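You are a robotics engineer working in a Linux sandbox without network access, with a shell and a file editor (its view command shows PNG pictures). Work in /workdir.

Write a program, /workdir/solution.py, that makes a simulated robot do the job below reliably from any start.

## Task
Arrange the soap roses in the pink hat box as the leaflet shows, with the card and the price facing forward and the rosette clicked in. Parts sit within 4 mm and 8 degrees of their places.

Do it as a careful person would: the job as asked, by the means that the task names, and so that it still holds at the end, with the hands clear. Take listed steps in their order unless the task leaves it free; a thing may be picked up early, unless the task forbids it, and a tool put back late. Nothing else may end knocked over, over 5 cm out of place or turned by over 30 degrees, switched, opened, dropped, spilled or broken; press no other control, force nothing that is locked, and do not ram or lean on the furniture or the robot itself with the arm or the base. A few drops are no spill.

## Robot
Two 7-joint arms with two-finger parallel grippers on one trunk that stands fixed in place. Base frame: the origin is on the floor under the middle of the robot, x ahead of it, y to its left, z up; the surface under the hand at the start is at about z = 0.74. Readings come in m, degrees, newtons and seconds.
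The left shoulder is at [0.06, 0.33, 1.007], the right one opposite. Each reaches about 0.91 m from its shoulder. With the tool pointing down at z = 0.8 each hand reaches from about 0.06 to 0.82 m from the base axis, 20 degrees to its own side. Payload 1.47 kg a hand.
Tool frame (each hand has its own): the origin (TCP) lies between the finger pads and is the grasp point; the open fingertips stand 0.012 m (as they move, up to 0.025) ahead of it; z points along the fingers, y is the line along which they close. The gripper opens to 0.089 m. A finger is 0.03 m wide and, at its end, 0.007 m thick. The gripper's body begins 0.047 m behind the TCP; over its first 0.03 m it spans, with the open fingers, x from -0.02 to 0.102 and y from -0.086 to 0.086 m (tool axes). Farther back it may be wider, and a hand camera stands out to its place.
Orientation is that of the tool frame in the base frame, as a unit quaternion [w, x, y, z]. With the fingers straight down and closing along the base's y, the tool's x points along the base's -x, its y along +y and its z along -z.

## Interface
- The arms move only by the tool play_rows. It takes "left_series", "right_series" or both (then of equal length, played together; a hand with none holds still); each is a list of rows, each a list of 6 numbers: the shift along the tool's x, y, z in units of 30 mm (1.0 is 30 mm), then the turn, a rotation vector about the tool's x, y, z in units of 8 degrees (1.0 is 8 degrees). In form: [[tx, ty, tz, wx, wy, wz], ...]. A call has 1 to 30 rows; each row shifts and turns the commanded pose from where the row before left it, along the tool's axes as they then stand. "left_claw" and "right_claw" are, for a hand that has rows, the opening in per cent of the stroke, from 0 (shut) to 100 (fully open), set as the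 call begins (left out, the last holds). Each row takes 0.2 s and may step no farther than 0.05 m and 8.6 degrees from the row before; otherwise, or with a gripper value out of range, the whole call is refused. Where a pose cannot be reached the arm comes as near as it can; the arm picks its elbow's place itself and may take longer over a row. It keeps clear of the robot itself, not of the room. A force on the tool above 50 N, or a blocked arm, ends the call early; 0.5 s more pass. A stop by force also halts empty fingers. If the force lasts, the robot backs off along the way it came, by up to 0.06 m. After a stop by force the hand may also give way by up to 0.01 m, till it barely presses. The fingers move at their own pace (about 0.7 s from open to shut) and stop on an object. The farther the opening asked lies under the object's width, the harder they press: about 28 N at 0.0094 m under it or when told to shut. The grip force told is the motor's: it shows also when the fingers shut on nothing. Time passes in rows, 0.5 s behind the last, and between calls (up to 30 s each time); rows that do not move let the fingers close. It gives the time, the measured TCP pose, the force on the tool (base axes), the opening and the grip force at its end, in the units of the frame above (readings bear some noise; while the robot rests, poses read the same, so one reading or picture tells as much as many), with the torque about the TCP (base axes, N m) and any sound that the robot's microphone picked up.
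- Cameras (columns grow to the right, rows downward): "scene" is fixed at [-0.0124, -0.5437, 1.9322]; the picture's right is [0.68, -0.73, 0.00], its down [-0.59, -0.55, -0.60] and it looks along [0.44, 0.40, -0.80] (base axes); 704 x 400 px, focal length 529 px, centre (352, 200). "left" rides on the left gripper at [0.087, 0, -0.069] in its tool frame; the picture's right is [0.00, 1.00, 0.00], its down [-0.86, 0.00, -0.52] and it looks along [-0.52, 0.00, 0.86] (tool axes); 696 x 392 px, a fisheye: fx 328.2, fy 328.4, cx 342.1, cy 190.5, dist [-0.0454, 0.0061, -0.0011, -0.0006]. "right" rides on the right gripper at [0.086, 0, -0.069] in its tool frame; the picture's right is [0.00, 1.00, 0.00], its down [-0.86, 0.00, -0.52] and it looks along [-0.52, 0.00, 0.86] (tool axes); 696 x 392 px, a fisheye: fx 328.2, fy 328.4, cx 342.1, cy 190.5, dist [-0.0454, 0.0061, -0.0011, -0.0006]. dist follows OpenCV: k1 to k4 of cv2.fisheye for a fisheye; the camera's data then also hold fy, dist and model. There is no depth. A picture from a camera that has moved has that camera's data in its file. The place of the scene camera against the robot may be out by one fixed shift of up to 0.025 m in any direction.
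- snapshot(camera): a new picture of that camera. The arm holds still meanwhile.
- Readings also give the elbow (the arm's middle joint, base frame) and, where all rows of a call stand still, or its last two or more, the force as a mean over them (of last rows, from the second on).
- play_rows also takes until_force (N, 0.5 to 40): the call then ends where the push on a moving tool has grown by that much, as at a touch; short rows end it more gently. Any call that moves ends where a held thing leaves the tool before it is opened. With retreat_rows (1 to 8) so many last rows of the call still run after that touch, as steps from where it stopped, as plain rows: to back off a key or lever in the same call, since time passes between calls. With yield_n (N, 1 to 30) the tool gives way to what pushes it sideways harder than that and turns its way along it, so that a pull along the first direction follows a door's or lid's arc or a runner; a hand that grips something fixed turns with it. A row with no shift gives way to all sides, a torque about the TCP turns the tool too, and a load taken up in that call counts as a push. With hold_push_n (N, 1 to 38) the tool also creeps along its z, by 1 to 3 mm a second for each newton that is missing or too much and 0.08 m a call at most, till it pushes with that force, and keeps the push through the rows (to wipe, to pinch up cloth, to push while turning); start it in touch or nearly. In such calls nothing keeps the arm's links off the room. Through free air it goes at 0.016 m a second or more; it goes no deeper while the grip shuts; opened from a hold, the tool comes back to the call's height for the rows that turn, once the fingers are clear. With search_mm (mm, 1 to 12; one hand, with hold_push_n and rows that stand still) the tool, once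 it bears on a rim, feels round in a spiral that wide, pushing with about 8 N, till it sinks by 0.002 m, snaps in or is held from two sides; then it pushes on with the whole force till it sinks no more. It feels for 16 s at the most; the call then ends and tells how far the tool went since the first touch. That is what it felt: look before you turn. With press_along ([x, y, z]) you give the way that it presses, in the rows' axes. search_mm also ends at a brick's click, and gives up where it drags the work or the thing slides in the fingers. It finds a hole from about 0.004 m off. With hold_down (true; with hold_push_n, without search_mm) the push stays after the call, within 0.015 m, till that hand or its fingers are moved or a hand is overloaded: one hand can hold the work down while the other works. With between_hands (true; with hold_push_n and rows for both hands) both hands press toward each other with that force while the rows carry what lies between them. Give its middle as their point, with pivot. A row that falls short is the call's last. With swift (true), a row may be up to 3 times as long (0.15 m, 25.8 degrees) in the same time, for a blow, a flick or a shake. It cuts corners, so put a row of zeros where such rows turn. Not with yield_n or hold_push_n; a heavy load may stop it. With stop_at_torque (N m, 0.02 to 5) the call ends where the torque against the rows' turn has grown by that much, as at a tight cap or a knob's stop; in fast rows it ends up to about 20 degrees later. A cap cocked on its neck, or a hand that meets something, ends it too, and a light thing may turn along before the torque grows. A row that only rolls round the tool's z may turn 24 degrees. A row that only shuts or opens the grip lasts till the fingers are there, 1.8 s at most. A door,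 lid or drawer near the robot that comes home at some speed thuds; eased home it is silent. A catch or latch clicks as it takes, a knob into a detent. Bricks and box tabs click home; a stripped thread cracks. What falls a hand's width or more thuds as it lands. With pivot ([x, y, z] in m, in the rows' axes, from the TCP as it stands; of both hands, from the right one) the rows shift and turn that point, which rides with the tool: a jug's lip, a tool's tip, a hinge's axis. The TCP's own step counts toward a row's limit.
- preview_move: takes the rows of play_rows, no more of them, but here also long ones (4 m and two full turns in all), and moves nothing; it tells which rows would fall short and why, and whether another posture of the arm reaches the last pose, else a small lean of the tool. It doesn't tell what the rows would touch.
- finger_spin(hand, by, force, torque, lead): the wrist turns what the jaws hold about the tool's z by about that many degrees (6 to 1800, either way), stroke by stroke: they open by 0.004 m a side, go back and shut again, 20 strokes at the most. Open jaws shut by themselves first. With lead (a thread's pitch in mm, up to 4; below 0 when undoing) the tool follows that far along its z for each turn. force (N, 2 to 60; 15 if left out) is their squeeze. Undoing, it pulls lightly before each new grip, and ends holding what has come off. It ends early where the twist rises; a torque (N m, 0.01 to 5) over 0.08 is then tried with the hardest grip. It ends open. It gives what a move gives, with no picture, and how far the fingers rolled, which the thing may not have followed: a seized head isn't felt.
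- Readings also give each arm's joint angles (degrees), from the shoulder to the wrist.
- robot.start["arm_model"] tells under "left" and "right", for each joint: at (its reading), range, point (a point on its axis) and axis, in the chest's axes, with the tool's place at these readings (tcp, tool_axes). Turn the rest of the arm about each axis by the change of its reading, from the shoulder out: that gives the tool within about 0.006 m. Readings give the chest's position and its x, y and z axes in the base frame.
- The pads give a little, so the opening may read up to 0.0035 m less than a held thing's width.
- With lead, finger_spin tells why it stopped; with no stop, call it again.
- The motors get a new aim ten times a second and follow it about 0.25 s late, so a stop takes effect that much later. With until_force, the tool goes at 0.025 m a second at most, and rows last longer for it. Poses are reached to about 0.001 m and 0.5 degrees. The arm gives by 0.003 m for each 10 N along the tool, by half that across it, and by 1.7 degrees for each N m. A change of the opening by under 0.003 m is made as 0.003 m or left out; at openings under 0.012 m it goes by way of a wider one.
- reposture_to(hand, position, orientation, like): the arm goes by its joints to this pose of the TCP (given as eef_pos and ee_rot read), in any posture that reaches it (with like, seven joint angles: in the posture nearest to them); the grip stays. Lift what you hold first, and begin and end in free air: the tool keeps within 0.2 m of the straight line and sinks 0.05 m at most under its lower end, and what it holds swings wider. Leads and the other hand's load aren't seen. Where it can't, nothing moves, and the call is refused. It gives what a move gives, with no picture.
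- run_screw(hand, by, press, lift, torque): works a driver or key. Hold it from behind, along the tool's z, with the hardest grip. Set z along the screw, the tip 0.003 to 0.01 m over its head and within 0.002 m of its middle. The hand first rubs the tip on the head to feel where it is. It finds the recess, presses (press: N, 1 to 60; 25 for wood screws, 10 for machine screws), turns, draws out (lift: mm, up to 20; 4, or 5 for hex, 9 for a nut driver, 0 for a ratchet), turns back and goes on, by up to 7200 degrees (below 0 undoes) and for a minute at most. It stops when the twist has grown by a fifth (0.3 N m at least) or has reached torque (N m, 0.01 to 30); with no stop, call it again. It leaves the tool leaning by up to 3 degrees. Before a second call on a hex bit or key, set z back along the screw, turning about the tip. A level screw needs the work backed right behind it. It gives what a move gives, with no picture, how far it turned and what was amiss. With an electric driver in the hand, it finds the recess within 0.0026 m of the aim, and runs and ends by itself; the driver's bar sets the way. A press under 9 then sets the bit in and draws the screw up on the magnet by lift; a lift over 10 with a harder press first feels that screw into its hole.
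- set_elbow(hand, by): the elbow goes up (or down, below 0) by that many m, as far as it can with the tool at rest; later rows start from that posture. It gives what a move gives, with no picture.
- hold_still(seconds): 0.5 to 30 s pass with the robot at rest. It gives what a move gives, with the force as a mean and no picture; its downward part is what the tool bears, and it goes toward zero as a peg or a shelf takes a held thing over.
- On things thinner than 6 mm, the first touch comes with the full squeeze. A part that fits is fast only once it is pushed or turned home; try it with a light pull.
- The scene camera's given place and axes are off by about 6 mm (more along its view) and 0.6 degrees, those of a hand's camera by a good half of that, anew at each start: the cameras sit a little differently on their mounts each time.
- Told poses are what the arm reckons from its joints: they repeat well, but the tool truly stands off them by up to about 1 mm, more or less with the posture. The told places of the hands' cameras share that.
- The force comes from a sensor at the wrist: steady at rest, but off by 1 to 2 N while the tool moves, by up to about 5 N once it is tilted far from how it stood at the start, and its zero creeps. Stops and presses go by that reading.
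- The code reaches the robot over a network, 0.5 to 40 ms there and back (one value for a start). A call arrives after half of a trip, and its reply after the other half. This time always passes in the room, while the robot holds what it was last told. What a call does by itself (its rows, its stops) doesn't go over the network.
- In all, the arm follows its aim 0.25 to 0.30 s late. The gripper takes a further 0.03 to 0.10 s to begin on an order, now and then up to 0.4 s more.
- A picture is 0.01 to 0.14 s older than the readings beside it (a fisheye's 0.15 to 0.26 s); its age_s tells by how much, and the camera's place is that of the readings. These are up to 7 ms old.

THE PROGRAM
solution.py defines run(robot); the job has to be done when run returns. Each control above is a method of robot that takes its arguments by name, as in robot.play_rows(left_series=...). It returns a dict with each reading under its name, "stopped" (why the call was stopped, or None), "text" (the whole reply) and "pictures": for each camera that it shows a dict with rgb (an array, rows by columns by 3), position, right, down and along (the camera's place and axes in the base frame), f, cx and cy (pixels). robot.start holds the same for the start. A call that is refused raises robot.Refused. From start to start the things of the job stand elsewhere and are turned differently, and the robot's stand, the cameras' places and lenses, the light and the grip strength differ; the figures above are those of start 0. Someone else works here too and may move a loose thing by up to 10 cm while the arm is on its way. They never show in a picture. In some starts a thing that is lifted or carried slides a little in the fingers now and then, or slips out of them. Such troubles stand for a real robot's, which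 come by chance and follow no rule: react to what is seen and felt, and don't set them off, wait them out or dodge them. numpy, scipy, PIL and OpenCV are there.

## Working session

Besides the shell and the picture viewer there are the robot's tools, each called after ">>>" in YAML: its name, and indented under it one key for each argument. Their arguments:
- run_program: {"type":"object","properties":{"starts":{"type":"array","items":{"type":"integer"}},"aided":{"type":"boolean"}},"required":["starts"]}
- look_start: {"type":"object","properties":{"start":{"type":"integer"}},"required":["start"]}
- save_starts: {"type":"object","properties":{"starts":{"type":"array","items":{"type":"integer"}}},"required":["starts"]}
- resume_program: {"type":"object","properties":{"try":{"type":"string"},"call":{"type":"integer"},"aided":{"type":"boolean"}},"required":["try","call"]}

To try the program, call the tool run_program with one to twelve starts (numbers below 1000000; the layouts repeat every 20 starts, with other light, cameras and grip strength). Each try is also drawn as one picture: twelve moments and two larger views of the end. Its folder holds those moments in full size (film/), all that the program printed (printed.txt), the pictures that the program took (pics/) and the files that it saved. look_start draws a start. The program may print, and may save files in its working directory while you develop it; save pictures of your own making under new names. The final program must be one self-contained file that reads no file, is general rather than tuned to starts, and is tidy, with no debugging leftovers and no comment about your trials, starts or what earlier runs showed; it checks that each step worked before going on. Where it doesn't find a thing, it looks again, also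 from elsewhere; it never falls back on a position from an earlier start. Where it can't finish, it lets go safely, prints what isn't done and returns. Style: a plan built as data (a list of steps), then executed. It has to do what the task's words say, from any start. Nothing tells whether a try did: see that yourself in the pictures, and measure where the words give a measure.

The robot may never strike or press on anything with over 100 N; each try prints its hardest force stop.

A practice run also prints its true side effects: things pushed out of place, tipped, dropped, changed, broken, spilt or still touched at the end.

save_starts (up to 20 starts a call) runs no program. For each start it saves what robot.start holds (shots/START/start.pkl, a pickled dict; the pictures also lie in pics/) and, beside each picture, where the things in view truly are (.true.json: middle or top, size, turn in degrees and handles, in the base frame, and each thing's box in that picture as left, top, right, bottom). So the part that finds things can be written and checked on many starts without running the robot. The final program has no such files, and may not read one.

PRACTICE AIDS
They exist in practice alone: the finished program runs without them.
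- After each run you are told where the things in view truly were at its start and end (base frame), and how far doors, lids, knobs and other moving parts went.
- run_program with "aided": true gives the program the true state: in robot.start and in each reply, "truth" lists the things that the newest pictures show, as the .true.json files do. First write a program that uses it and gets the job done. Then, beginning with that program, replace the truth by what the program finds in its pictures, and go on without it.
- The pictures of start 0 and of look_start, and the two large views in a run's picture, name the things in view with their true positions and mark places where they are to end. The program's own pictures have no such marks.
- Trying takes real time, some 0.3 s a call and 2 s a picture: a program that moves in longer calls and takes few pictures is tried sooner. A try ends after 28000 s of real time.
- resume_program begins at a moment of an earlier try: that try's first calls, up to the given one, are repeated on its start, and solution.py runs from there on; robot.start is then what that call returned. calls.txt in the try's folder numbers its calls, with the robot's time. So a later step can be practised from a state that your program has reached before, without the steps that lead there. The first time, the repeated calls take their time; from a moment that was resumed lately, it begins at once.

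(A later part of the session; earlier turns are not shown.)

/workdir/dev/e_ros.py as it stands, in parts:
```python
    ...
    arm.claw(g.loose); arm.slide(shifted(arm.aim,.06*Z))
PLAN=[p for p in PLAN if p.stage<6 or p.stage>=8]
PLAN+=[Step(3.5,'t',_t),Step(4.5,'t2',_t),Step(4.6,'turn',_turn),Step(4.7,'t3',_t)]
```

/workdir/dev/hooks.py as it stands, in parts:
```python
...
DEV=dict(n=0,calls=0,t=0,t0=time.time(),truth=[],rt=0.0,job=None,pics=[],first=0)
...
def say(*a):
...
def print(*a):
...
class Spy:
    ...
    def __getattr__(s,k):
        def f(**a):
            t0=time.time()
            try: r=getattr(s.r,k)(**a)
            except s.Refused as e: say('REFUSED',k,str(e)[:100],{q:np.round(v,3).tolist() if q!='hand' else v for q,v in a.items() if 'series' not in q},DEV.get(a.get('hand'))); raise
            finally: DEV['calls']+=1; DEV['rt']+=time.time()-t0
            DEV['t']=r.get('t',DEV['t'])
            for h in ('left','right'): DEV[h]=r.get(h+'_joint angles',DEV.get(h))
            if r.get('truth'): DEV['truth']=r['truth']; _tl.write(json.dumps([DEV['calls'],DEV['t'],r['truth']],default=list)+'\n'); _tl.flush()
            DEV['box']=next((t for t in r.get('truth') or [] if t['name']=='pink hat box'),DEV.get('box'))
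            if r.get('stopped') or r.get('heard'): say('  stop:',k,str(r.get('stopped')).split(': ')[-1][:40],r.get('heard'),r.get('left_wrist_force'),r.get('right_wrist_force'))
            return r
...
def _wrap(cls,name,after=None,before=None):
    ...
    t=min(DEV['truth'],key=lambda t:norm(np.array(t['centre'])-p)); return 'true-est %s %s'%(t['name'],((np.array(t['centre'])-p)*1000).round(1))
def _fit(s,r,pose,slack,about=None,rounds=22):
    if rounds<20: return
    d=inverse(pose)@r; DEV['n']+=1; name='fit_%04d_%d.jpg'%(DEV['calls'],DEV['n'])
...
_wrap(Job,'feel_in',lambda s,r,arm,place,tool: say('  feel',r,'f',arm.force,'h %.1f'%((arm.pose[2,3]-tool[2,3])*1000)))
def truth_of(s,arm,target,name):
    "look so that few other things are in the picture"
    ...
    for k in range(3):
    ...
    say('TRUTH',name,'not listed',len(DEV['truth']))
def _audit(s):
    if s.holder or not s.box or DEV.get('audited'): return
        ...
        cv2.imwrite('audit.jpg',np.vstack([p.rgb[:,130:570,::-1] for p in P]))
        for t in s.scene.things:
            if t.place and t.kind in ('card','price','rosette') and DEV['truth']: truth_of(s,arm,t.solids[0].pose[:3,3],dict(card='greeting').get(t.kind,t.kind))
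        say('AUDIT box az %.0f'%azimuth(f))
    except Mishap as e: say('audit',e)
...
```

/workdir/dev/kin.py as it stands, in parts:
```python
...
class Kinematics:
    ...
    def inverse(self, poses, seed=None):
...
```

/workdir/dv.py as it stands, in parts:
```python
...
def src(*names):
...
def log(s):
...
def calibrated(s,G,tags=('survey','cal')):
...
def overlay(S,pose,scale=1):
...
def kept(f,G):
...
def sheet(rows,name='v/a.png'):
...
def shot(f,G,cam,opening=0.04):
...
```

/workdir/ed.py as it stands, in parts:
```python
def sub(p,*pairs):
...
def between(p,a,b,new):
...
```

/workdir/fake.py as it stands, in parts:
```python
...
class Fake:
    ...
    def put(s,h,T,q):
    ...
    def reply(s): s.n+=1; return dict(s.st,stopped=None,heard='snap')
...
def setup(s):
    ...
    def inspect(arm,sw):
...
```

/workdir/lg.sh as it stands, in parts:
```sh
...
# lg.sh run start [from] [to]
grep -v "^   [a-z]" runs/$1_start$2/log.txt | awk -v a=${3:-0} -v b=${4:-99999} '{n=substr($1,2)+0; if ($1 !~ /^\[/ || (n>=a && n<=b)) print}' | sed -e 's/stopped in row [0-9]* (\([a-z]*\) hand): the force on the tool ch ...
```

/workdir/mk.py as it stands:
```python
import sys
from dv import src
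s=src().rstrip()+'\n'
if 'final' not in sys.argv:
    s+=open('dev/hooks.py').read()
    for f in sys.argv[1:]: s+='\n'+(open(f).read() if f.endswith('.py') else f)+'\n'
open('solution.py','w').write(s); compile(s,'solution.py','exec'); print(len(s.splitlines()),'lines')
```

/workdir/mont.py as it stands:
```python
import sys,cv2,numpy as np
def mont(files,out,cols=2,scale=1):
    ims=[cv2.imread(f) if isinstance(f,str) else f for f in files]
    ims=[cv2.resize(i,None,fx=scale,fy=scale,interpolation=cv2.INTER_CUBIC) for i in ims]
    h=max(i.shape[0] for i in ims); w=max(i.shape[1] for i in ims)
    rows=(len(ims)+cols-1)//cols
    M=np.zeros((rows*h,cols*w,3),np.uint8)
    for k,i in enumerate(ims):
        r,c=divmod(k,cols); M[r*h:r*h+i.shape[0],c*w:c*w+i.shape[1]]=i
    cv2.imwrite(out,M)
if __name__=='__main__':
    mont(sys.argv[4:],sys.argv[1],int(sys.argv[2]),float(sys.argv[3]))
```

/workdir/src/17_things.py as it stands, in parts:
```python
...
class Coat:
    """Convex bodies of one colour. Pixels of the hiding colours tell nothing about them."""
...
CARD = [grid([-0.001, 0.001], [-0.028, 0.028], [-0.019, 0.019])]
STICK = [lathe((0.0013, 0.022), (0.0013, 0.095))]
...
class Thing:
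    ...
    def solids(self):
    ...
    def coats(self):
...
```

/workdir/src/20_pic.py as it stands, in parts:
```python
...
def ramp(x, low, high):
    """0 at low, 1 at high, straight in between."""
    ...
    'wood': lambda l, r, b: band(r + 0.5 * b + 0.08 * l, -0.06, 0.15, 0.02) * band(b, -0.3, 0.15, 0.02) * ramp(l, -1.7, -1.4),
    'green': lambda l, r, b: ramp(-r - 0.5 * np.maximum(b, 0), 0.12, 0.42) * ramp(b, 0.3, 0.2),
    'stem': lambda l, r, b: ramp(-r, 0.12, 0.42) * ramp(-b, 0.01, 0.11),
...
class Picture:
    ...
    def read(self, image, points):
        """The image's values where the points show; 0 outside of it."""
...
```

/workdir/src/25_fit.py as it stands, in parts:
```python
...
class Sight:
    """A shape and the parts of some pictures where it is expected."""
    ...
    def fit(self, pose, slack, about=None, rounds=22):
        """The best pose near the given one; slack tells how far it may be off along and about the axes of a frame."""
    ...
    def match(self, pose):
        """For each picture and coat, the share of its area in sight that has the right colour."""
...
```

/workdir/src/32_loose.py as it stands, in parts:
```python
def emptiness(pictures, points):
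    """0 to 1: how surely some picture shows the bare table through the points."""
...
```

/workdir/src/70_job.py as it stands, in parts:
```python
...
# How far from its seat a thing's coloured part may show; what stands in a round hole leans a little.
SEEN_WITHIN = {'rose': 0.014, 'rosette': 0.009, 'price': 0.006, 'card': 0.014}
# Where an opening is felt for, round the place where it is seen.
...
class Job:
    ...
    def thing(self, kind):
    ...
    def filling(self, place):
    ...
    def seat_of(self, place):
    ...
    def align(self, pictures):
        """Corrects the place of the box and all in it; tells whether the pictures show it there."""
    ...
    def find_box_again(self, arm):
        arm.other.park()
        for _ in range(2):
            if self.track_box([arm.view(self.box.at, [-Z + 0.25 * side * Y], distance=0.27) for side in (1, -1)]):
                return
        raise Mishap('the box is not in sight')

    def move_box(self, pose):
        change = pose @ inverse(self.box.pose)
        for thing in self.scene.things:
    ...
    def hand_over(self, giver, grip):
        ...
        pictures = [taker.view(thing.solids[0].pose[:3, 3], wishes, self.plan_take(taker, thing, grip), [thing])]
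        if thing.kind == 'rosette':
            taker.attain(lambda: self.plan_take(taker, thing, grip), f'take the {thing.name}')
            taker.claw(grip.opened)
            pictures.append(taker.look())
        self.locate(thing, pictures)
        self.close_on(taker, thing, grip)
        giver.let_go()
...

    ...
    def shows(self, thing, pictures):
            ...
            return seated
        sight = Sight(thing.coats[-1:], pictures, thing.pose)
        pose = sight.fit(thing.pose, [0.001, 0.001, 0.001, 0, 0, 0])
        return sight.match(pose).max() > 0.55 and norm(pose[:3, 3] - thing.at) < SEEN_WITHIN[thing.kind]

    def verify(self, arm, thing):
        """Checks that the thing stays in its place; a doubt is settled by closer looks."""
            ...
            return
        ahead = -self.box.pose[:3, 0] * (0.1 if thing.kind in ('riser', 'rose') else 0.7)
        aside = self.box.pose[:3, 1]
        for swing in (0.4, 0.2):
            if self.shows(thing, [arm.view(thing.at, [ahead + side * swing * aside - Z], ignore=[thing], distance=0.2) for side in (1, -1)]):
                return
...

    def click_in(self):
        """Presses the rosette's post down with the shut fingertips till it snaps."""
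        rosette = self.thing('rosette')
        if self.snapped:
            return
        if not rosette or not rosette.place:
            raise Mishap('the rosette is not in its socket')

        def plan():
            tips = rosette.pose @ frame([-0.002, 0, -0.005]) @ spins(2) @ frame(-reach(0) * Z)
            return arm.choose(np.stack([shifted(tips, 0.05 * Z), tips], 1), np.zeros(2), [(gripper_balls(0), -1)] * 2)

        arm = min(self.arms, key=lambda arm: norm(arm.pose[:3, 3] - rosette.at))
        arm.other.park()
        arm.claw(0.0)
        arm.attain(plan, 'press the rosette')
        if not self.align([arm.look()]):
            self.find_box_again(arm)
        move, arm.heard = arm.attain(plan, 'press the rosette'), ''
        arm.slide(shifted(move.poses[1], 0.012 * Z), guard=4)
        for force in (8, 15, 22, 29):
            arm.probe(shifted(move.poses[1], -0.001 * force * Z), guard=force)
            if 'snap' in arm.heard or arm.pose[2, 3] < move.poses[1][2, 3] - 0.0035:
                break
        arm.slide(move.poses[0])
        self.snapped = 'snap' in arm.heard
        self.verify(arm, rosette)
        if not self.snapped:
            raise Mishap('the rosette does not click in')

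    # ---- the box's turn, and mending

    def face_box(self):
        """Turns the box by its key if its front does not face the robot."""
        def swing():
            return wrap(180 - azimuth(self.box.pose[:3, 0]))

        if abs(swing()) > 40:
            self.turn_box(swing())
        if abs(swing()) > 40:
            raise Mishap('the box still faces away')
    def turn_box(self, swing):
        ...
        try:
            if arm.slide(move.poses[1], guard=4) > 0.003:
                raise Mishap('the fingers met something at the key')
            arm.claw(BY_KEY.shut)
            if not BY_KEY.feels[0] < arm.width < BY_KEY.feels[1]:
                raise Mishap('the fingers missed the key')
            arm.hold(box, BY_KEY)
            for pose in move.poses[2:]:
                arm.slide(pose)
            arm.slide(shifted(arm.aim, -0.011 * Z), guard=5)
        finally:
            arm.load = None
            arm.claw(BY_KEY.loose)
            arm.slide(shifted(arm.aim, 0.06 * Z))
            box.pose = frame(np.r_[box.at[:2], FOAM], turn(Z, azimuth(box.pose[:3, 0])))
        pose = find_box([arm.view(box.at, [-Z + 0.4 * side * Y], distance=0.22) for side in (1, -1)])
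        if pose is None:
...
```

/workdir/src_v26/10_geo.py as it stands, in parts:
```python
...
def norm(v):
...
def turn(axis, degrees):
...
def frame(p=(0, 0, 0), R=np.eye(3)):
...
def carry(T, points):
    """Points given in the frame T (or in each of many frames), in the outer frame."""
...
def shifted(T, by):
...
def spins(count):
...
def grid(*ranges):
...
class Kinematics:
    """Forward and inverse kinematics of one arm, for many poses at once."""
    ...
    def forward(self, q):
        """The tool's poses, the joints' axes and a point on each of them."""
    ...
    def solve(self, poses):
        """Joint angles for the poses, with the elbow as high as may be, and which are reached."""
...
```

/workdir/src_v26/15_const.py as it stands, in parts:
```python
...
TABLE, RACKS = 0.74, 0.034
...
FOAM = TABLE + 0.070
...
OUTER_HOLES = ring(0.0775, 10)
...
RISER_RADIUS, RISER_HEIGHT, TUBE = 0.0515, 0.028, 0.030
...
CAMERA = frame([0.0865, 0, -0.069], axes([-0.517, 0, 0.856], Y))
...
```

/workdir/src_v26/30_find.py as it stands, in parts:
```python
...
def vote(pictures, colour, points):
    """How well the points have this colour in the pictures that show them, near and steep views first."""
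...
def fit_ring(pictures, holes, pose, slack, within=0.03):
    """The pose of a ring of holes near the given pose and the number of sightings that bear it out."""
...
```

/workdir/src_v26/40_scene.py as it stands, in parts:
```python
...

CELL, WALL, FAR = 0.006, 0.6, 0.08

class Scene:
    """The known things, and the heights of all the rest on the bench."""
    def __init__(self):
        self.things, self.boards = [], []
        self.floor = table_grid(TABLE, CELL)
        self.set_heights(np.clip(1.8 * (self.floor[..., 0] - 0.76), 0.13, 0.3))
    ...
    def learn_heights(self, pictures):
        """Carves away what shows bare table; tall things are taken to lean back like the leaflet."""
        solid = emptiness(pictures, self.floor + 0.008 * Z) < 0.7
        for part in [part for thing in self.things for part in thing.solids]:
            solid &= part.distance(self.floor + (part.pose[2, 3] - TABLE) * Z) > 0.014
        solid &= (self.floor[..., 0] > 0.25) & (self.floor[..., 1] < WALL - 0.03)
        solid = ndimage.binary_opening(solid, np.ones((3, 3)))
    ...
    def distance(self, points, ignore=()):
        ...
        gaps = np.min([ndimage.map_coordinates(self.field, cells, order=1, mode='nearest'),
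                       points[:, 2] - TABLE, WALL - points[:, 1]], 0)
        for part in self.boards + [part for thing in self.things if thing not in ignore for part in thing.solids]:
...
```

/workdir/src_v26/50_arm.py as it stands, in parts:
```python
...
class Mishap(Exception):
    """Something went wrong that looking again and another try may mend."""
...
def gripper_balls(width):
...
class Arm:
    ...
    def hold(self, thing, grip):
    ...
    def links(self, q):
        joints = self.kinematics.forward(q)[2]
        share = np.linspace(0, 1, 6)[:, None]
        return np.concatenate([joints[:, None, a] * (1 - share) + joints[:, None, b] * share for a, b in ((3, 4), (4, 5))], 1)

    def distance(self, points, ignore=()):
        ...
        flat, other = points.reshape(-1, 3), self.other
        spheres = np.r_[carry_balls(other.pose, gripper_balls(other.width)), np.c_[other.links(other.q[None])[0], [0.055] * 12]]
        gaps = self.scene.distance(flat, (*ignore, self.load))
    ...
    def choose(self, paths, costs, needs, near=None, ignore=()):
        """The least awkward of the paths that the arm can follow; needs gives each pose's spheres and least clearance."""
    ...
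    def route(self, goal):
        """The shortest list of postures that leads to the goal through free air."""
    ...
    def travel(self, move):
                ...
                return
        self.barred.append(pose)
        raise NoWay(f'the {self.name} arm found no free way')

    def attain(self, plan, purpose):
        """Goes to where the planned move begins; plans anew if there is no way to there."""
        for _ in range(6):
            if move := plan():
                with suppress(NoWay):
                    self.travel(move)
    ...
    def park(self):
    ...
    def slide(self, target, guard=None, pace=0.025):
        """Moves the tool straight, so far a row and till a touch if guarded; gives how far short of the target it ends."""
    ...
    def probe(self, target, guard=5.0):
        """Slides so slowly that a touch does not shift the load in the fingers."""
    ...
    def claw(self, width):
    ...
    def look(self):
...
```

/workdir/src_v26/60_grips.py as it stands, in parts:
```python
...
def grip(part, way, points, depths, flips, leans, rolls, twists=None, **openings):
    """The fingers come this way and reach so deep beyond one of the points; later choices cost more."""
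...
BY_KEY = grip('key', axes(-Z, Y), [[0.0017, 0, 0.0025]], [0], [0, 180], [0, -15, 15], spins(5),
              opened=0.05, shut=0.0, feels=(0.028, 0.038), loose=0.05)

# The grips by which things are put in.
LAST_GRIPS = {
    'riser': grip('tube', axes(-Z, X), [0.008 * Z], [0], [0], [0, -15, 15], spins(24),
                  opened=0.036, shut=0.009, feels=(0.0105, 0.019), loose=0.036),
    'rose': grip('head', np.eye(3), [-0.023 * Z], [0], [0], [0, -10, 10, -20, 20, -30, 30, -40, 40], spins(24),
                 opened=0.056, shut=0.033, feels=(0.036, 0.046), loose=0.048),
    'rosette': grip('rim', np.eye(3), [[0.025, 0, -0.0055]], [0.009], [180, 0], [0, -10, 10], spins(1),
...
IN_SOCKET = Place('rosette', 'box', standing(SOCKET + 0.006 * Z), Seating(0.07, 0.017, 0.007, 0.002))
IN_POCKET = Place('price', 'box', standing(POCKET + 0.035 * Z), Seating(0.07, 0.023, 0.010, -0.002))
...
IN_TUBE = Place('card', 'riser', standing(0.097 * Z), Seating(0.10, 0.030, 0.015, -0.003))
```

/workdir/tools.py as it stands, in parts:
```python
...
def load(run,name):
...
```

>>> run_program:
  starts: [78]

```text
start 78: the program ran to its end; ended at 77 s after 61 calls; force stops 0; side effects: none; picture: runs/030_start78/film.png
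truly, at the start (base frame, m): pink hat box middle [0.631, -0.038, 0.781], turned -97.0 degrees; green foam riser middle [0.438, -0.222, 0.774], turned 7.0 degrees; pink soap rose middle [0.604, -0.248, 0.767], turned -175.0 degrees; cream soap rose middle [0.34, 0.254, 0.759], turned 71.0 degrees; pink soap rose middle [0.699, 0.224, 0.789], turned -90.0 degrees; cream soap rose middle [0.422, 0.225, 0.759], turned 1.0 degrees; pink soap rose middle [0.5, 0.158, 0.789], turned -90.0 degrees; cream soap rose middle [0.794, 0.251, 0.759], turned 161.0 degrees; pink soap rose middle [0.578, 0.413, 0.759], turned 68.0 degrees; cream soap rose middle [0.453, -0.048, 0.759], turned -27.0 degrees; pink soap rose middle [0.533, -0.42, 0.759], turned 53.0 degrees; cream soap rose middle [0.633, 0.291, 0.789], turned -90.0 degrees; red soap rose middle [0.695, 0.419, 0.759], turned 156.0 degrees; red soap rose middle [0.384, 0.345, 0.759], turned 108.0 degrees; red soap rose middle [0.398, 0.092, 0.759], turned 164.0 degrees; red soap rose middle [0.701, 0.157, 0.789], turned -90.0 degrees
truly, at the end (base frame, m): pink hat box middle [0.631, -0.038, 0.781], turned -97.0 degrees; green foam riser middle [0.438, -0.222, 0.774], turned 7.0 degrees; pink soap rose middle [0.604, -0.248, 0.767], turned -175.0 degrees; cream soap rose middle [0.34, 0.254, 0.759], turned 71.0 degrees; pink soap rose middle [0.699, 0.224, 0.789], turned -90.0 degrees; cream soap rose middle [0.422, 0.225, 0.759], turned 1.0 degrees; pink soap rose middle [0.5, 0.158, 0.789], turned -90.0 degrees; cream soap rose middle [0.794, 0.251, 0.759], turned 161.0 degrees; pink soap rose middle [0.578, 0.413, 0.759], turned 68.0 degrees; cream soap rose middle [0.453, -0.048, 0.759], turned -27.0 degrees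; pink soap rose middle [0.533, -0.42, 0.759], turned 53.0 degrees; cream soap rose middle [0.633, 0.291, 0.789], turned -90.0 degrees; red soap rose middle [0.695, 0.419, 0.759], turned 156.0 degrees; red soap rose middle [0.384, 0.345, 0.759], turned 108.0 degrees; red soap rose middle [0.398, 0.092, 0.759], turned 164.0 degrees; red soap rose middle [0.701, 0.157, 0.789], turned -90.0 degrees
0 50 151 [59, -46, -22, 151, 0, 50, -60]  
45 20 151 [59, -46, -22, 151, 46, 20, -61]  
80 5 151 [58, -46, -21, 151, 82, 6, -61]  
115 5 151 [54, -45, -18, 152, 112, 8, -55]  
150 5 151 [56, -46, -19, 152, 145, 6, -53]  
115 -30 151 [58, -46, -21, 151, 115, -29, -60]  
-45 20 151 [59, -46, -22, 151, -46, 20, -59]  
-80 5 151 [57, -45, -21, 151, -78, 3, -61]  
-115 5 151 [58, -46, -21, 151, -116, 5, -59]  
-150 5 151 [59, -46, -22, 151, -151, 5, -59]
```

```bash
cd /workdir; cat fake.py | head -80
```

```text
"""Offline kinematic dry run of the planner on logged surveys."""
from dv import *
import sys,time,traceback
exec(src())
class Fake:
    class Refused(Exception): pass
    def __init__(s,start):
        s.start=start; s.st={k:v for k,v in start.items() if k.startswith(('left_','right_'))}; s.n=0; s.swings=0
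        s.K={h:Kinematics(start['arm_model'][h],np.array(start['chest position'])) for h in ('left','right')}
    def T(s,h):
        w,*v=s.st[h+'_ee_rot']; return frame(s.st[h+'_eef_pos'],Rotation.from_quat([*v,w]).as_matrix())
    def put(s,h,T,q):
        x,y,z,w=Rotation.from_matrix(T[:3,:3]).as_quat(); s.st.update({h+'_eef_pos':T[:3,3],h+'_ee_rot':[w,x,y,z],h+'_joint angles':np.degrees(q)})
    def reply(s): s.n+=1; return dict(s.st,stopped=None,heard='snap')
    def reposture_to(s,hand,position,orientation,like):
        w,*v=orientation; s.put(hand,frame(position,Rotation.from_quat([*v,w]).as_matrix()),np.radians(like)); s.swings+=1; return s.reply()
    def hold_still(s,seconds): return s.reply()
    def play_rows(s,**a):
        for h in ('left','right'):
            if h+'_series' in a:
                T=s.T(h); q=np.radians(s.st[h+'_joint angles']); assert len(a[h+'_series'])<=30
                for r in np.array(a[h+'_series'],float):
                    T=nudged(T,np.r_[r[:3]*.03,np.radians(r[3:]*8)]); qq,ok=s.K[h].follow(T[None],q[None],steps=8); q=qq[0]
                s.short=getattr(s,'short',0)+(not ok[0])
                s.put(h,T,q)
                if h+'_claw' in a:
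                    w=a[h+'_claw']/100*STROKE; s.st[h+'_grip_width']=s.felt if s.felt and w<s.felt else w
        return s.reply()
    felt=0
def setup(s):
    L,P,box,ris=calibrated(s,globals(),('survey',))
    robot=Fake(L['start']); job=Job(robot,[st.place for st in PLAN if st.place])
    job.box=Thing('box',box); job.scene.things=[job.box]; job.take_stock(P); job.scene.learn_heights(P)
    return robot,job,P
def dry(s,verbose=False):
    robot,job,P=setup(s); t0=time.time()
    import types
    def look(self): robot.reply(); robot.reply(); return types.SimpleNamespace(eye=carry(self.pose,CAMERA[:3,3]))
    Arm.look=look
    ins=job.inspect; sep=[]
    def inspect(arm,sw):
        r=ins(arm,sw); d=[p.eye-arm.load.at for p in r]
        if len(r)>1: sep.append(round(abs(wrap(azimuth(d[0])-azimuth(d[1])))))
        else: sep.append((round(azimuth(d[0])),round(90-angle(d[0],Z))))
        return r
    job.inspect=inspect
    job.measure_box=lambda *a:(job.box.pose,0,0)
    job.locate=job.orient=job.align=job.verify=job.track_box=lambda *a,**k:5
    co=job.close_on
    def close_on(arm,thing,grip,*a,**k):
        robot.felt=np.mean(grip.feels)
        try: return co(arm,thing,grip,*a,**k)
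        finally: robot.felt=0
    job.close_on=close_on
    pt=job.plan_transfer; out=[]
    def plan_transfer(place,things):
        r=pt(place,things)
        out.append('NONE' if r is None else '%s%s%s:%.1f'%(r.arm.name[0],r.grip.part[0].upper(),'D'*(r.grip.sits is None and not r.thing.upright)+'T'*(r.grip.sits is not None and r.grip.opened>.03),r.cost)); return r
    job.plan_transfer=plan_transfer
    for a in job.arms: robot.put(a.name,a.rest,a.kinematics.solve(a.rest)[0][0]); a.read(robot.reply()); a.aim=a.pose
    if abs(wrap(180-azimuth(job.box.pose[:3,0])))>40 and 'turn' not in sys.argv: job.move_box(frame(job.box.at,turn(Z,180)))
    for st in PLAN[1:]:
        try: st.action(job,*[st.place] if st.place else [])
        except Mishap as e:
            print('  ',s,st.name,e,[ (t.at.round(2),t.pose[:3,2].round(1)) for t in job.scene.things if st.place and not t.place and (t.kind,t.colour)==(st.place.kind,st.place.colour)][:2])
            for arm in job.arms:
                if arm.load and arm.load in job.scene.things: job.scene.things.remove(arm.load)
                arm.load=None
                robot.put(arm.name,arm.rest,arm.kinematics.solve(arm.rest)[0][0]); arm.read(robot.reply()); arm.aim=arm.pose
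    print(s,' '.join(out),'calls',robot.n,'short',getattr(robot,'short',0),'swings',robot.swings,'sep',*sep,'%.0fs'%(time.time()-t0),flush=True)
    return job
if __name__=='__main__':
    for s in map(int,filter(str.isdigit,sys.argv[1:])): dry(s)
```

```bash
cd /workdir; cat > t15.py <<'E'
from fake import *
robot,job,P=setup(38)
L,R=job.arms
job.box.pose=frame([0.6345,-0.0356,.81],turn(Z,170.6)); job.scene.things=[job.box]
robot.put('left',L.rest,L.kinematics.solve(L.rest)[0][0])
q=np.radians([28.3, 13.7, 1.6, 103.9, -0.8, 62.1, -49.9]); robot.put('right',R.kinematics.forward(q[None])[0][0],q)
for a in job.arms: a.read(robot.reply()); a.aim=a.pose; a.width=0.001
t=Thing('price',shifted(job.seat_of(IN_POCKET),.07*Z)); job.scene.things.append(t); R.hold(t,LAST_GRIPS['price'])
rp=robot.reposture_to
def r2(**k): print(k['hand'],np.round(k['position'],3),np.round(k['like'])); return rp(**k)
robot.reposture_to=r2
import types
Arm.look=lambda self: print('look') or types.SimpleNamespace(eye=carry(self.pose,CAMERA[:3,3]))
job.inspect(R,0)
E
python t15.py
```

```text
left [0.412 0.276 1.138] [ -2. -43.  -6. 138.  32.  65. -53.]
left [0.452 0.155 1.233] [ 34. -46. -16. 143.  80.  30. -95.]
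left [0.377 0.082 1.071] [  72.  -48.  -27.  150.  133.   -8. -142.]
left [0.472 0.008 0.91 ] [  32.    1.   -0.  143.  143.   37. -148.]
look
left [0.377 0.082 1.071] [  72.  -48.  -27.  150.  133.   -8. -142.]
left [0.398 0.041 1.256] [ 50. -42. -16. 138.  79.  32. -87.]
left [0.357 0.092 1.166] [ 30. -36.  -6. 128.  30.  69. -37.]
left [0.35 0.24 1.12] [ 17. -32.  -0. 121.  -0.  91.  -7.]
left [0.391 0.164 1.077] [ 46. -13.   1. 116. -31.  93.  60.]
left [ 0.371 -0.025  1.069] [ 75.   7.   2. 112. -63.  96. 127.]
left [ 0.45  -0.115  0.909] [ 71.  39.  -0.  91. -66.  86. 134.]
look
left [ 0.371 -0.025  1.069] [ 75.   7.   2. 112. -63.  96. 127.]
left [0.427 0.221 1.067] [ 41. -10.   1. 119. -41.  93.  74.]
left [0.364 0.377 1.066] [  6. -27.   1. 127. -19.  90.  22.]
left [0.3  0.44 1.08] [-25. -42.  -0. 134.  -0.  88. -25.]
```

```bash
cd /workdir; python - <<'E'
from dv import *
exec(src('10','15'))
st=pickle.load(open(glob.glob('shots/*/start.pkl')[0],'rb'))
K=Kinematics(st['arm_model']['left'],np.array(st['chest position']))
T,d,p=K.forward(np.radians([[72,-48,-27,150,133,-8,-142],[73.4, -48.8, -45.7, 124.6, -32.6, 93.4, -142.7]]))
print(p[0],p[1])
for f in sorted(glob.glob('shots/*/start.pkl')):
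    s=pickle.load(open(f,'rb')); print(f.split('/')[1],s['left_elbow'],s['right_elbow'],end=' | ')
E
ls runs/027_start78/pics | head -4; python - <<'E'
import cv2,glob,numpy as np
fs=sorted(glob.glob('/workdir/runs/027_start78/pics/*left*.png'))[:4]
print(fs)
cv2.imwrite('/workdir/v/a.png',np.vstack([np.hstack([cv2.imread(f) for f in fs[:2]]),np.hstack([cv2.imread(f) for f in fs[2:]])]))
E
```

```text
[[ 0.0601  0.3301  1.0068]
 [ 0.0601  0.3301  1.0068]
 [-0.0072  0.5372  1.2028]
 [ 0.0251  0.5147  1.2376]
 [ 0.2312  0.2308  1.223 ]
 [ 0.2312  0.2308  1.223 ]
 [ 0.298   0.1978  1.1248]] [[ 0.0601  0.3301  1.0068]
 [ 0.0601  0.3301  1.0068]
 [-0.0029  0.5414  1.1997]
 [ 0.04    0.5289  1.2274]
 [ 0.3345  0.3576  1.3126]
 [ 0.3345  0.3576  1.3126]
 [ 0.3949  0.3117  1.2155]]
0 [0.04, 0.5291, 1.2281] [0.0918, -0.3831, 1.2981] | 1 [0.0359, 0.425, 1.2879] [0.0529, -0.338, 1.3039] | 10 [0.0579, 0.2421, 1.2909] [0.035, -0.3759, 1.3] | 11 [-0.0019, 0.4519, 1.2721] [0.0502, -0.39, 1.298] | 12 [-0.002, 0.4979, 1.245] [0.0818, -0.3181, 1.3039] | 13 [0.015, 0.1839, 1.263] [0.067, -0.32, 1.3039] | 14 [0.0169, 0.5228, 1.2289] [0.0558, -0.3321, 1.305] | 15 [0.036, 0.5071, 1.2451] [0.051, -0.3501, 1.3038] | 16 [0.0019, 0.439, 1.278] [0.07, -0.3181, 1.3041] | 17 [0.0691, 0.4841, 1.2609] [0.0519, -0.339, 1.3039] | 18 [0.025, 0.4009, 1.2939] [0.051, -0.3441, 1.304] | 19 [0.0351, 0.5061, 1.246] [0.0739, -0.3401, 1.304] | 2 [-0.003, 0.3731, 1.295] [0.0471, -0.3929, 1.2979] | 3 [0.011, 0.465, 1.2678] [0.0821, -0.3173, 1.3041] | 4 [-0.0311, 0.4699, 1.2531] [0.1221, -0.288, 1.2951] | 45 [0.08, 0.4948, 1.2539] [0.046, -0.3978, 1.2959] | 5 [0.0719, 0.4531, 1.2779] [0.0469, -0.3609, 1.3029] | 6 [0.032, 0.2271, 1.2852] [0.095, -0.3071, 1.3019] | 7 [0.112, 0.539, 1.2118] [0.0919, -0.3862, 1.298] |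 8 [0.0321, 0.533, 1.223] [0.102, -0.302, 1.2999] | 9 [0.0091, 0.401, 1.2919] [0.078, -0.4199, 1.2899] | 000_left.json
000_left.png
000_right.json
000_right.png
['/workdir/runs/027_start78/pics/000_left.png', '/workdir/runs/027_start78/pics/011_left.png', '/workdir/runs/027_start78/pics/014_left.png', '/workdir/runs/027_start78/pics/017_left.png']
```

View /workdir/v/a.png

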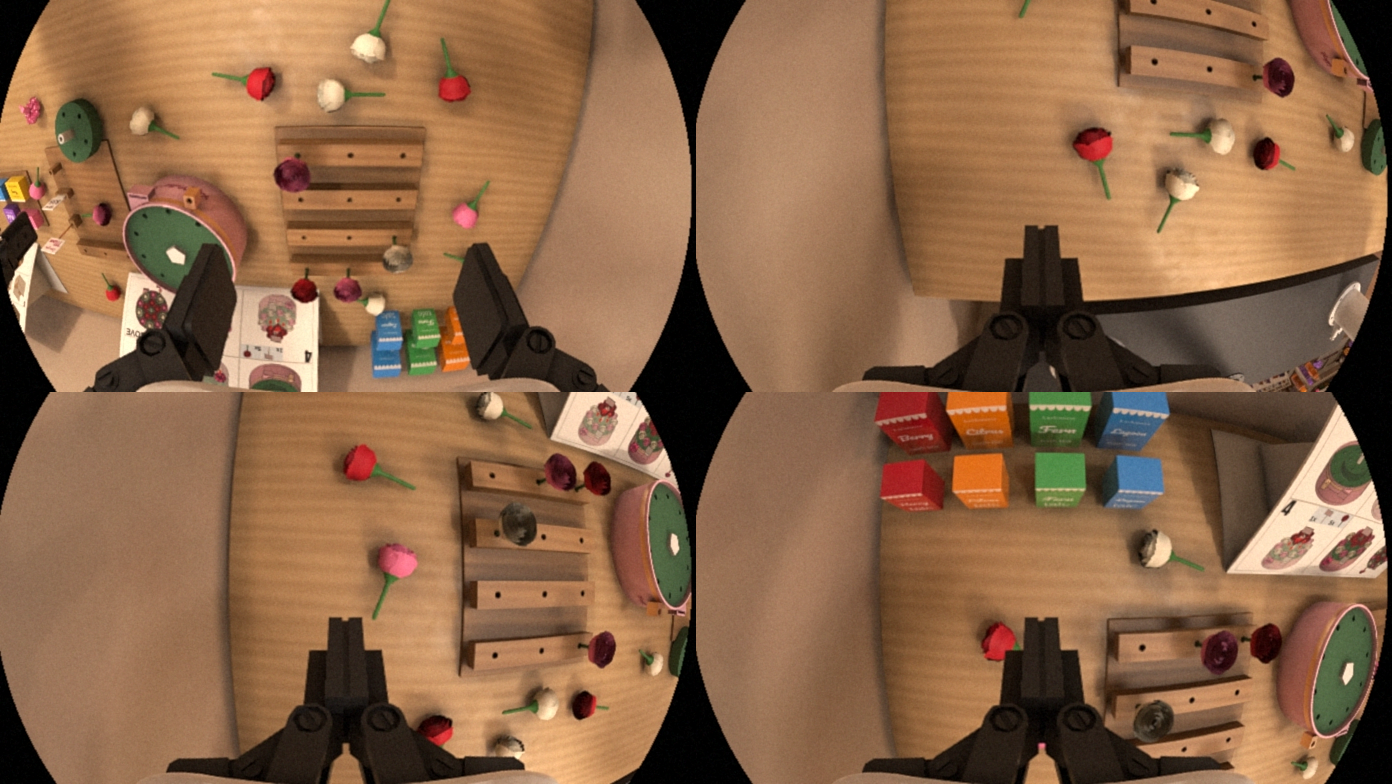

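```bash
cd /workdir; cat > t16.py <<'E'
from dv import *
exec(src())
rows=[]
for s in range(20,40):
    L,P,box,ris=calibrated(s,globals(),('survey',))
    out=[]
    for x in (.3,.5,.7):
        ys=np.arange(.45,.75,.002); pts=np.array([[[x+dx,y,TABLE] for dx in np.arange(-.04,.04,.01)] for y in ys])
        v=vote(P[:3],'wood',pts).mean(1); t=sum(p.read(p.tones,pts)[...,2]*p.read(p.seen,pts) for p in P[:3]).mean(1)/(sum(p.read(p.seen,pts) for p in P[:3]).mean(1)+1e-6)
        k=np.argmax(np.cumsum(.1-np.clip(t,0,.2))); k2=np.argmax(np.cumsum(v-.5)); out.append((round(ys[k],3),round(ys[k2],3)))
    print(s,out)
E
python t16.py | sed 's/np.float64//g'
```

```text
20 [((0.638), (0.536)), ((0.64), (0.748)), ((0.638), (0.748))]
21 [((0.636), (0.518)), ((0.634), (0.748)), ((0.636), (0.708))]
22 [((0.602), (0.514)), ((0.586), (0.748)), ((0.588), (0.748))]
23 [((0.636), (0.522)), ((0.636), (0.638)), ((0.636), (0.738))]
24 [((0.638), (0.524)), ((0.638), (0.64)), ((0.638), (0.748))]
25 [((0.59), (0.52)), ((0.588), (0.748)), ((0.588), (0.748))]
26 [((0.592), (0.534)), ((0.59), (0.748)), ((0.592), (0.748))]
27 [((0.64), (0.534)), ((0.64), (0.748)), ((0.64), (0.748))]
28 [((0.64), (0.526)), ((0.64), (0.748)), ((0.64), (0.74))]
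29 [((0.588), (0.524)), ((0.588), (0.748)), ((0.588), (0.748))]
30 [((0.638), (0.524)), ((0.638), (0.748)), ((0.638), (0.734))]
31 [((0.638), (0.524)), ((0.64), (0.64)), ((0.64), (0.714))]
32 [((0.684), (0.52)), ((0.686), (0.726)), ((0.686), (0.688))]
33 [((0.636), (0.526)), ((0.636), (0.748)), ((0.636), (0.748))]
34 [((0.636), (0.536)), ((0.636), (0.748)), ((0.636), (0.748))]
35 [((0.638), (0.53)), ((0.638), (0.748)), ((0.638), (0.724))]
36 [((0.638), (0.532)), ((0.638), (0.748)), ((0.64), (0.748))]
37 [((0.64), (0.522)), ((0.64), (0.642)), ((0.64), (0.712))]
38 [((0.59), (0.528)), ((0.588), (0.748)), ((0.59), (0.748))]
39 [((0.634), (0.518)), ((0.634), (0.636)), ((0.636), (0.742))]
```

```bash
cd /workdir; cp -r src src_v27
python - <<'E'
from ed import *
sub('src/20_pic.py',"    'green': lambda","    'warm': lambda l, r, b: ramp(b, 0.2, 0.0),\n    'green': lambda")
sub('src/40_scene.py',"CELL, WALL, FAR = 0.006, 0.6, 0.08","CELL, FAR = 0.006, 0.08",
"        self.things, self.boards = [], []\n","        self.things, self.boards, self.wall = [], [], 0.585\n",
'''        solid = emptiness(pictures, self.floor + 0.008 * Z) < 0.7
''','''        across = np.arange(0.5, 0.7, 0.002)
        wood = vote(pictures, 'warm', grid(np.arange(0.3, 0.7, 0.02), across, [TABLE])).reshape(-1, len(across)).mean(0)
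        self.wall = across[np.cumsum(wood - 0.5).argmax()]
        solid = emptiness(pictures, self.floor + 0.008 * Z) < 0.7
''',"< WALL - 0.03)","< self.wall - 0.03)","WALL - points","self.wall - points",
'"""Carves away what shows bare table;','"""Finds the wall on the left and carves away what shows bare table;')
sub('src/50_arm.py','''        joints = self.kinematics.forward(q)[2]
        share = np.linspace(0, 1, 6)[:, None]
        return np.concatenate([joints[:, None, a] * (1 - share) + joints[:, None, b] * share for a, b in ((3, 4), (4, 5))], 1)
''','''        """Points in the elbow's housing and along the forearm."""
        _, directions, joints = self.kinematics.forward(q)
        share = np.linspace(0, 1, 7)[:, None]
        elbow = joints[:, None, 3] + directions[:, None, 3] * [[-0.055], [0.055]]
        return np.concatenate([joints[:, None, 2], elbow, joints[:, None, 3] * (1 - share) + joints[:, None, 4] * share, joints[:, None, 6]], 1)
''',"[0.055] * 12]","[0.055] * 11]",
'''        for _ in range(2):
            if not (way := self.route(move.q)):
                break
            if all(self.swing(q, pose if q is way[-1] else None) for q in way):
                return
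        self.barred.append(pose)
''','''        self.barred.append(pose)
        for _ in range(2):
            if not (way := self.route(move.q)):
                break
            if all(self.swing(q, pose if q is way[-1] else None) for q in way):
                self.barred.pop()
                return
''')
sub('src/60_grips.py','''
# The grips by which things are put in.''','''# The rosette's post as it stands in the socket, between the corners of the fingers, which pass between its disc and the box.
BY_POST = grip('post', turn(Y, -15), [[-0.0095, 0, -0.002]], [0], [0, 180], [0], spins(1),
               opened=0.02, shut=0.0, feels=(0.004, 0.013), loose=0.02)

# The grips by which things are put in.''')
between('src/70_job.py','    def click_in(self):',"    # ---- the box's turn",'''    def click_in(self):
        """Takes the loose rosette by its post, turns it to the front and pushes it down till it snaps."""
        def plan():
            tools, seated = rosette.pose @ BY_POST.holds, self.seat_of(IN_SOCKET) @ BY_POST.holds
            paths = np.stack([shifted(tools, 0.05 * Z), tools, seated], 1)
            return arm.choose(paths, BY_POST.costs, [(gripper_balls(BY_POST.opened), 0.0005)] * 3, ignore=[rosette, self.box])

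        if self.snapped:
            return
        if not (rosette := self.filling(IN_SOCKET)):
            raise Mishap('the rosette is not in its socket')
        arm = min(self.arms, key=lambda arm: norm(arm.pose[:3, 3] - rosette.at))
        arm.other.park()
        self.verify(arm, rosette)
        arm.attain(plan, 'press the rosette')
        arm.claw(BY_POST.opened)
        if not self.align([arm.look()]):
            raise Mishap('the box is not where it was expected')
        move, arm.heard = arm.attain(plan, 'press the rosette'), ''
        with self.gripping(arm, BY_POST, move.poses[1]):
            arm.slide(shifted(move.poses[2], 0.003 * Z), guard=6)
            for force in (8, 15, 22, 29):
                if 'snap' not in arm.heard:
                    arm.probe(shifted(move.poses[2], -0.001 * force * Z), guard=force)
        self.snapped = 'snap' in arm.heard
        self.verify(arm, rosette)
        if not self.snapped:
            raise Mishap('the rosette does not click in')

    @contextmanager
    def gripping(self, arm, grip, tool):
        """Goes down to a part of the box, grips it for a while and goes up again."""
        try:
            if arm.slide(tool, guard=4) > 0.003:
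                raise Mishap(f'the fingers met something at the {grip.part}')
            arm.claw(grip.shut)
            if not grip.feels[0] < arm.width < grip.feels[1]:
                raise Mishap(f'the fingers missed the {grip.part}')
            yield
        finally:
            arm.load = None
            arm.claw(grip.loose)
            arm.slide(shifted(arm.aim, 0.06 * Z))

''')
sub('src/70_job.py','''        try:
            if arm.slide(move.poses[1], guard=4) > 0.003:
                raise Mishap('the fingers met something at the key')
            arm.claw(BY_KEY.shut)
            if not BY_KEY.feels[0] < arm.width < BY_KEY.feels[1]:
                raise Mishap('the fingers missed the key')
            arm.hold(box, BY_KEY)
            for pose in move.poses[2:]:
                arm.slide(pose)
            arm.slide(shifted(arm.aim, -0.011 * Z), guard=5)
        finally:
            arm.load = None
            arm.claw(BY_KEY.loose)
            arm.slide(shifted(arm.aim, 0.06 * Z))
''','''        try:
            with self.gripping(arm, BY_KEY, move.poses[1]):
                arm.hold(box, BY_KEY)
                for pose in move.poses[2:]:
                    arm.slide(pose)
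                arm.slide(shifted(arm.aim, -0.011 * Z), guard=5)
        finally:
''',"abs(swing()) > 40","abs(swing()) > 25",
'''        sight = Sight(thing.coats[-1:], pictures, thing.pose)
''','''        if thing.kind == 'rosette':
            sight, seat = Sight(thing.coats, pictures, thing.pose), self.seat_of(thing.place)
            thing.pose = sight.fit(seat, [0.0005, 0.0005, 0.002, 0.05, 0.05, 0.25])
            return sight.match(thing.pose).min() > 0.5 and norm(thing.at - seat[:3, 3]) < 0.006
        sight = Sight(thing.coats[-1:], pictures, thing.pose)
''',"""(0.1 if thing.kind in ('riser', 'rose') else 0.7)""","""(0.7 if thing.kind in ('price', 'card') else 0.1)""",
"ignore=[thing], distance=0.2) for side","ignore=[thing], distance=0.18) for side",
"'rose': 0.014, 'rosette': 0.009, 'price'","'rose': 0.014, 'price'")
sub('dev/hooks.py',"            if r.get('stopped') or r.get('heard'):","            for q in r:\n                if 'leant' in q: say('!! LEANT',q)\n            if r.get('stopped') or r.get('heard'):",
"""        for t in s.scene.things:
            if t.place and t.kind in ('card','price','rosette') and DEV['truth']: truth_of(s,arm,t.solids[0].pose[:3,3],dict(card='greeting').get(t.kind,t.kind))
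""","",
"def _fit(s,r","_wrap(Scene,'learn_heights',lambda s,r,*a: say('  wall',s.wall))\ndef _fit(s,r")
between('dev/hooks.py','def truth_of','def _audit','')
open('dev/e_ros.py','w').write("PLAN=[p for p in PLAN if p.stage<6 or p.stage>=8]\n")
E
python - <<'E'
from dv import *
exec(src())
for s in range(20,40):
    L,P,box,ris=calibrated(s,globals(),('survey',)); sc=Scene(); sc.learn_heights(P); print(round(sc.wall,3),end=' ')
E
(python fake.py 38 22 & python fake.py 25 30; wait)
```

```text
0.638 0.636 0.588 0.636 0.638 0.588 0.59 0.64 0.64 0.588 0.638 0.64 0.686 0.636 0.636 0.638 0.638 0.64 0.588 0.634 38 lT:0.5 lP:3.5 rF:0.8 lH:1.6 lH:1.5 lH:3.1 rS:2.2 lS:2.2 rS:2.2 rS:2.1 rS:2.0 rS:2.2 lS:2.2 lH:0.9 lS:2.5 rS:2.2 rS:2.4 lS:2.4 rF:0.9 calls 858 short 0 swings 380 sep 60 60 90 89 90 89 89 60 60 60 60 60 59 59 90 61 91 90 65s
25 rT:0.4 lP:3.9 rF:0.8 lH:0.7 lH:0.1 rS:3.3 lS:2.5 lS:2.2 lS:2.0 lS:2.4 rS:3.5 lS:2.0 rS:2.6 rS:1.9 rS:2.3 lS:1.9 rS:2.1 lS:3.1 rF:0.5 calls 868 short 0 swings 374 sep 60 30 90 89 60 30 60 60 90 60 60 30 60 61 61 61 60 60 70s
22 lT:0.4 rPT:9.9 rF:0.7 rH:0.7 rH:1.6 lS:2.5 lH:0.4 lS:2.0 rS:2.3 rS:2.2 lS:4.5 lS:5.1 lS:2.9 rH:0.5 rH:0.6 lS:2.0 rS:2.3 lS:4.0 rF:0.5 calls 821 short 0 swings 348 sep 60 0 90 90 60 60 60 60 60 60 60 60 90 60 61 61 60 90 62s
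   30 rosette in its socket the rosette lay badly and was moved to a free spot [(array([ 0.39, -0.16,  0.77]), array([-0.1, -1. ,  0. ]))]
   30 rosette clicked in the rosette is not in its socket []
   30 pink rose in outer hole 1 the pink rose lay badly and was moved to a free spot [(array([0.34, 0.2 , 0.78]), array([-0.7,  0. ,  0.7]))]
30 rT:0.3 rED:12.6 rF:0.6 lH:0.8 lH:0.5 rS:3.3 lH:0.3 lS:2.0 rS:2.0 rS:2.3 lS:2.7 lS:2.0 lCD:14.4 lH:0.7 lH:0.9 rS:2.0 rS:2.0 lS:2.5 rF:1.2 calls 763 short 0 swings 318 sep 0 90 89 90 60 60 60 30 60 60 89 90 59 30 60 90 63s
```

```bash
cd /workdir; python mk.py "DEV['keep']=1" dev/e_ros.py; python - <<'E'
from dv import *
ims=[cv2.imread(f) for f in sorted(glob.glob('runs/027_*/audit.jpg'))]
sheet([[cv2.resize(i[20:300,100:340],None,fx=1,fy=1) for i in ims],[i[392+60:392+300,100:340] for i in ims]])
E
```

```text
2094 lines
```

View /workdir/v/a.png

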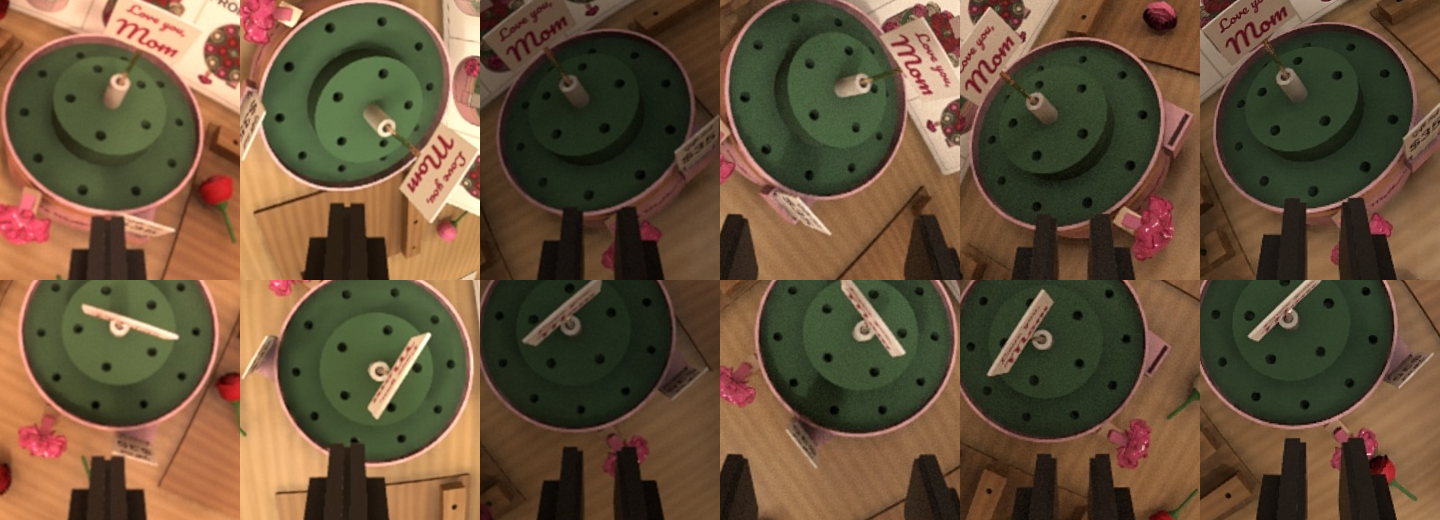

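```bash
cd /workdir; cat > t17.py <<'E'
"seated card fit on audit pictures"
from dv import *
import sys,re
exec(src())
rows=[]
for d in sorted(glob.glob('runs/%s_*'%sys.argv[1])):
    pk=sorted(glob.glob(d+'/fit_*.pkl'))
    fs=sorted(glob.glob(d+'/pics/*.png'),key=lambda f:int(os.path.basename(f).split('_')[0]))[-2:]
    Pk,pose,start=kept(pk[-1],globals())
    cam=Pk[0].camera
    P=[shot(f,globals(),cam,0.012) for f in fs]
    az=float(re.findall(r'AUDIT box az (\S+)',open(d+'/log.txt').read())[-1])
    box,n=fit_ring(P,OUTER_HOLES,frame(np.r_[start[:2,3],FOAM],turn(Z,az)),[.01,.01,.003,0,0,.1])
    seat=box@frame(RISER_HEIGHT*Z)@IN_TUBE.pose
    S=Sight([Coat('white',CARD,0.1,('satin',)),Coat('line',STICK)],P,seat)
    r=S.fit(seat,[.001,.001,.002,.05,.05,.25],seat@frame(.085*Z),40)
    e=inverse(seat)@r
    print(d,n,(e[:3,3]*1000).round(1),np.degrees(Rotation.from_matrix(e[:3,:3]).as_rotvec()).round(1),S.match(r).round(2).tolist())
    rows.append([i for i in overlay(S,r)])
sheet([sum(rows[k:k+1],[]) for k in range(len(rows))][:4])
E
python t17.py 027
```

```text
runs/027_start70 0 [ 2.7 -5.2  1.1] [-2.9 -0.5  1.2] [[0.6, 0.43], [0.54, 0.5]]
runs/027_start72 4 [0.4 8.9 0.6] [ 7.4 -1.2  9.5] [[0.5, 0.5], [0.5, nan]]
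runs/027_start75 5 [ 1.1 -4.7 -0.9] [-2.7 -1.3  1.8] [[0.5, 0.5], [0.9, 0.68]]
runs/027_start77 8 [ 3.  -4.9 -5.5] [-4.1  0.1 11.9] [[0.85, 0.64], [0.59, 0.67]]
runs/027_start78 10 [-3.5  4.  -0.2] [1.9 2.2 0. ] [[0.83, 0.31], [0.86, 0.63]]
runs/027_start82 6 [ 3.3 -5.8 -1.5] [ -3.6  -3.  -20.6] [[0.5, 0.5], [0.84, 0.68]]<string>:486: RuntimeWarning: invalid value encountered in divide
```

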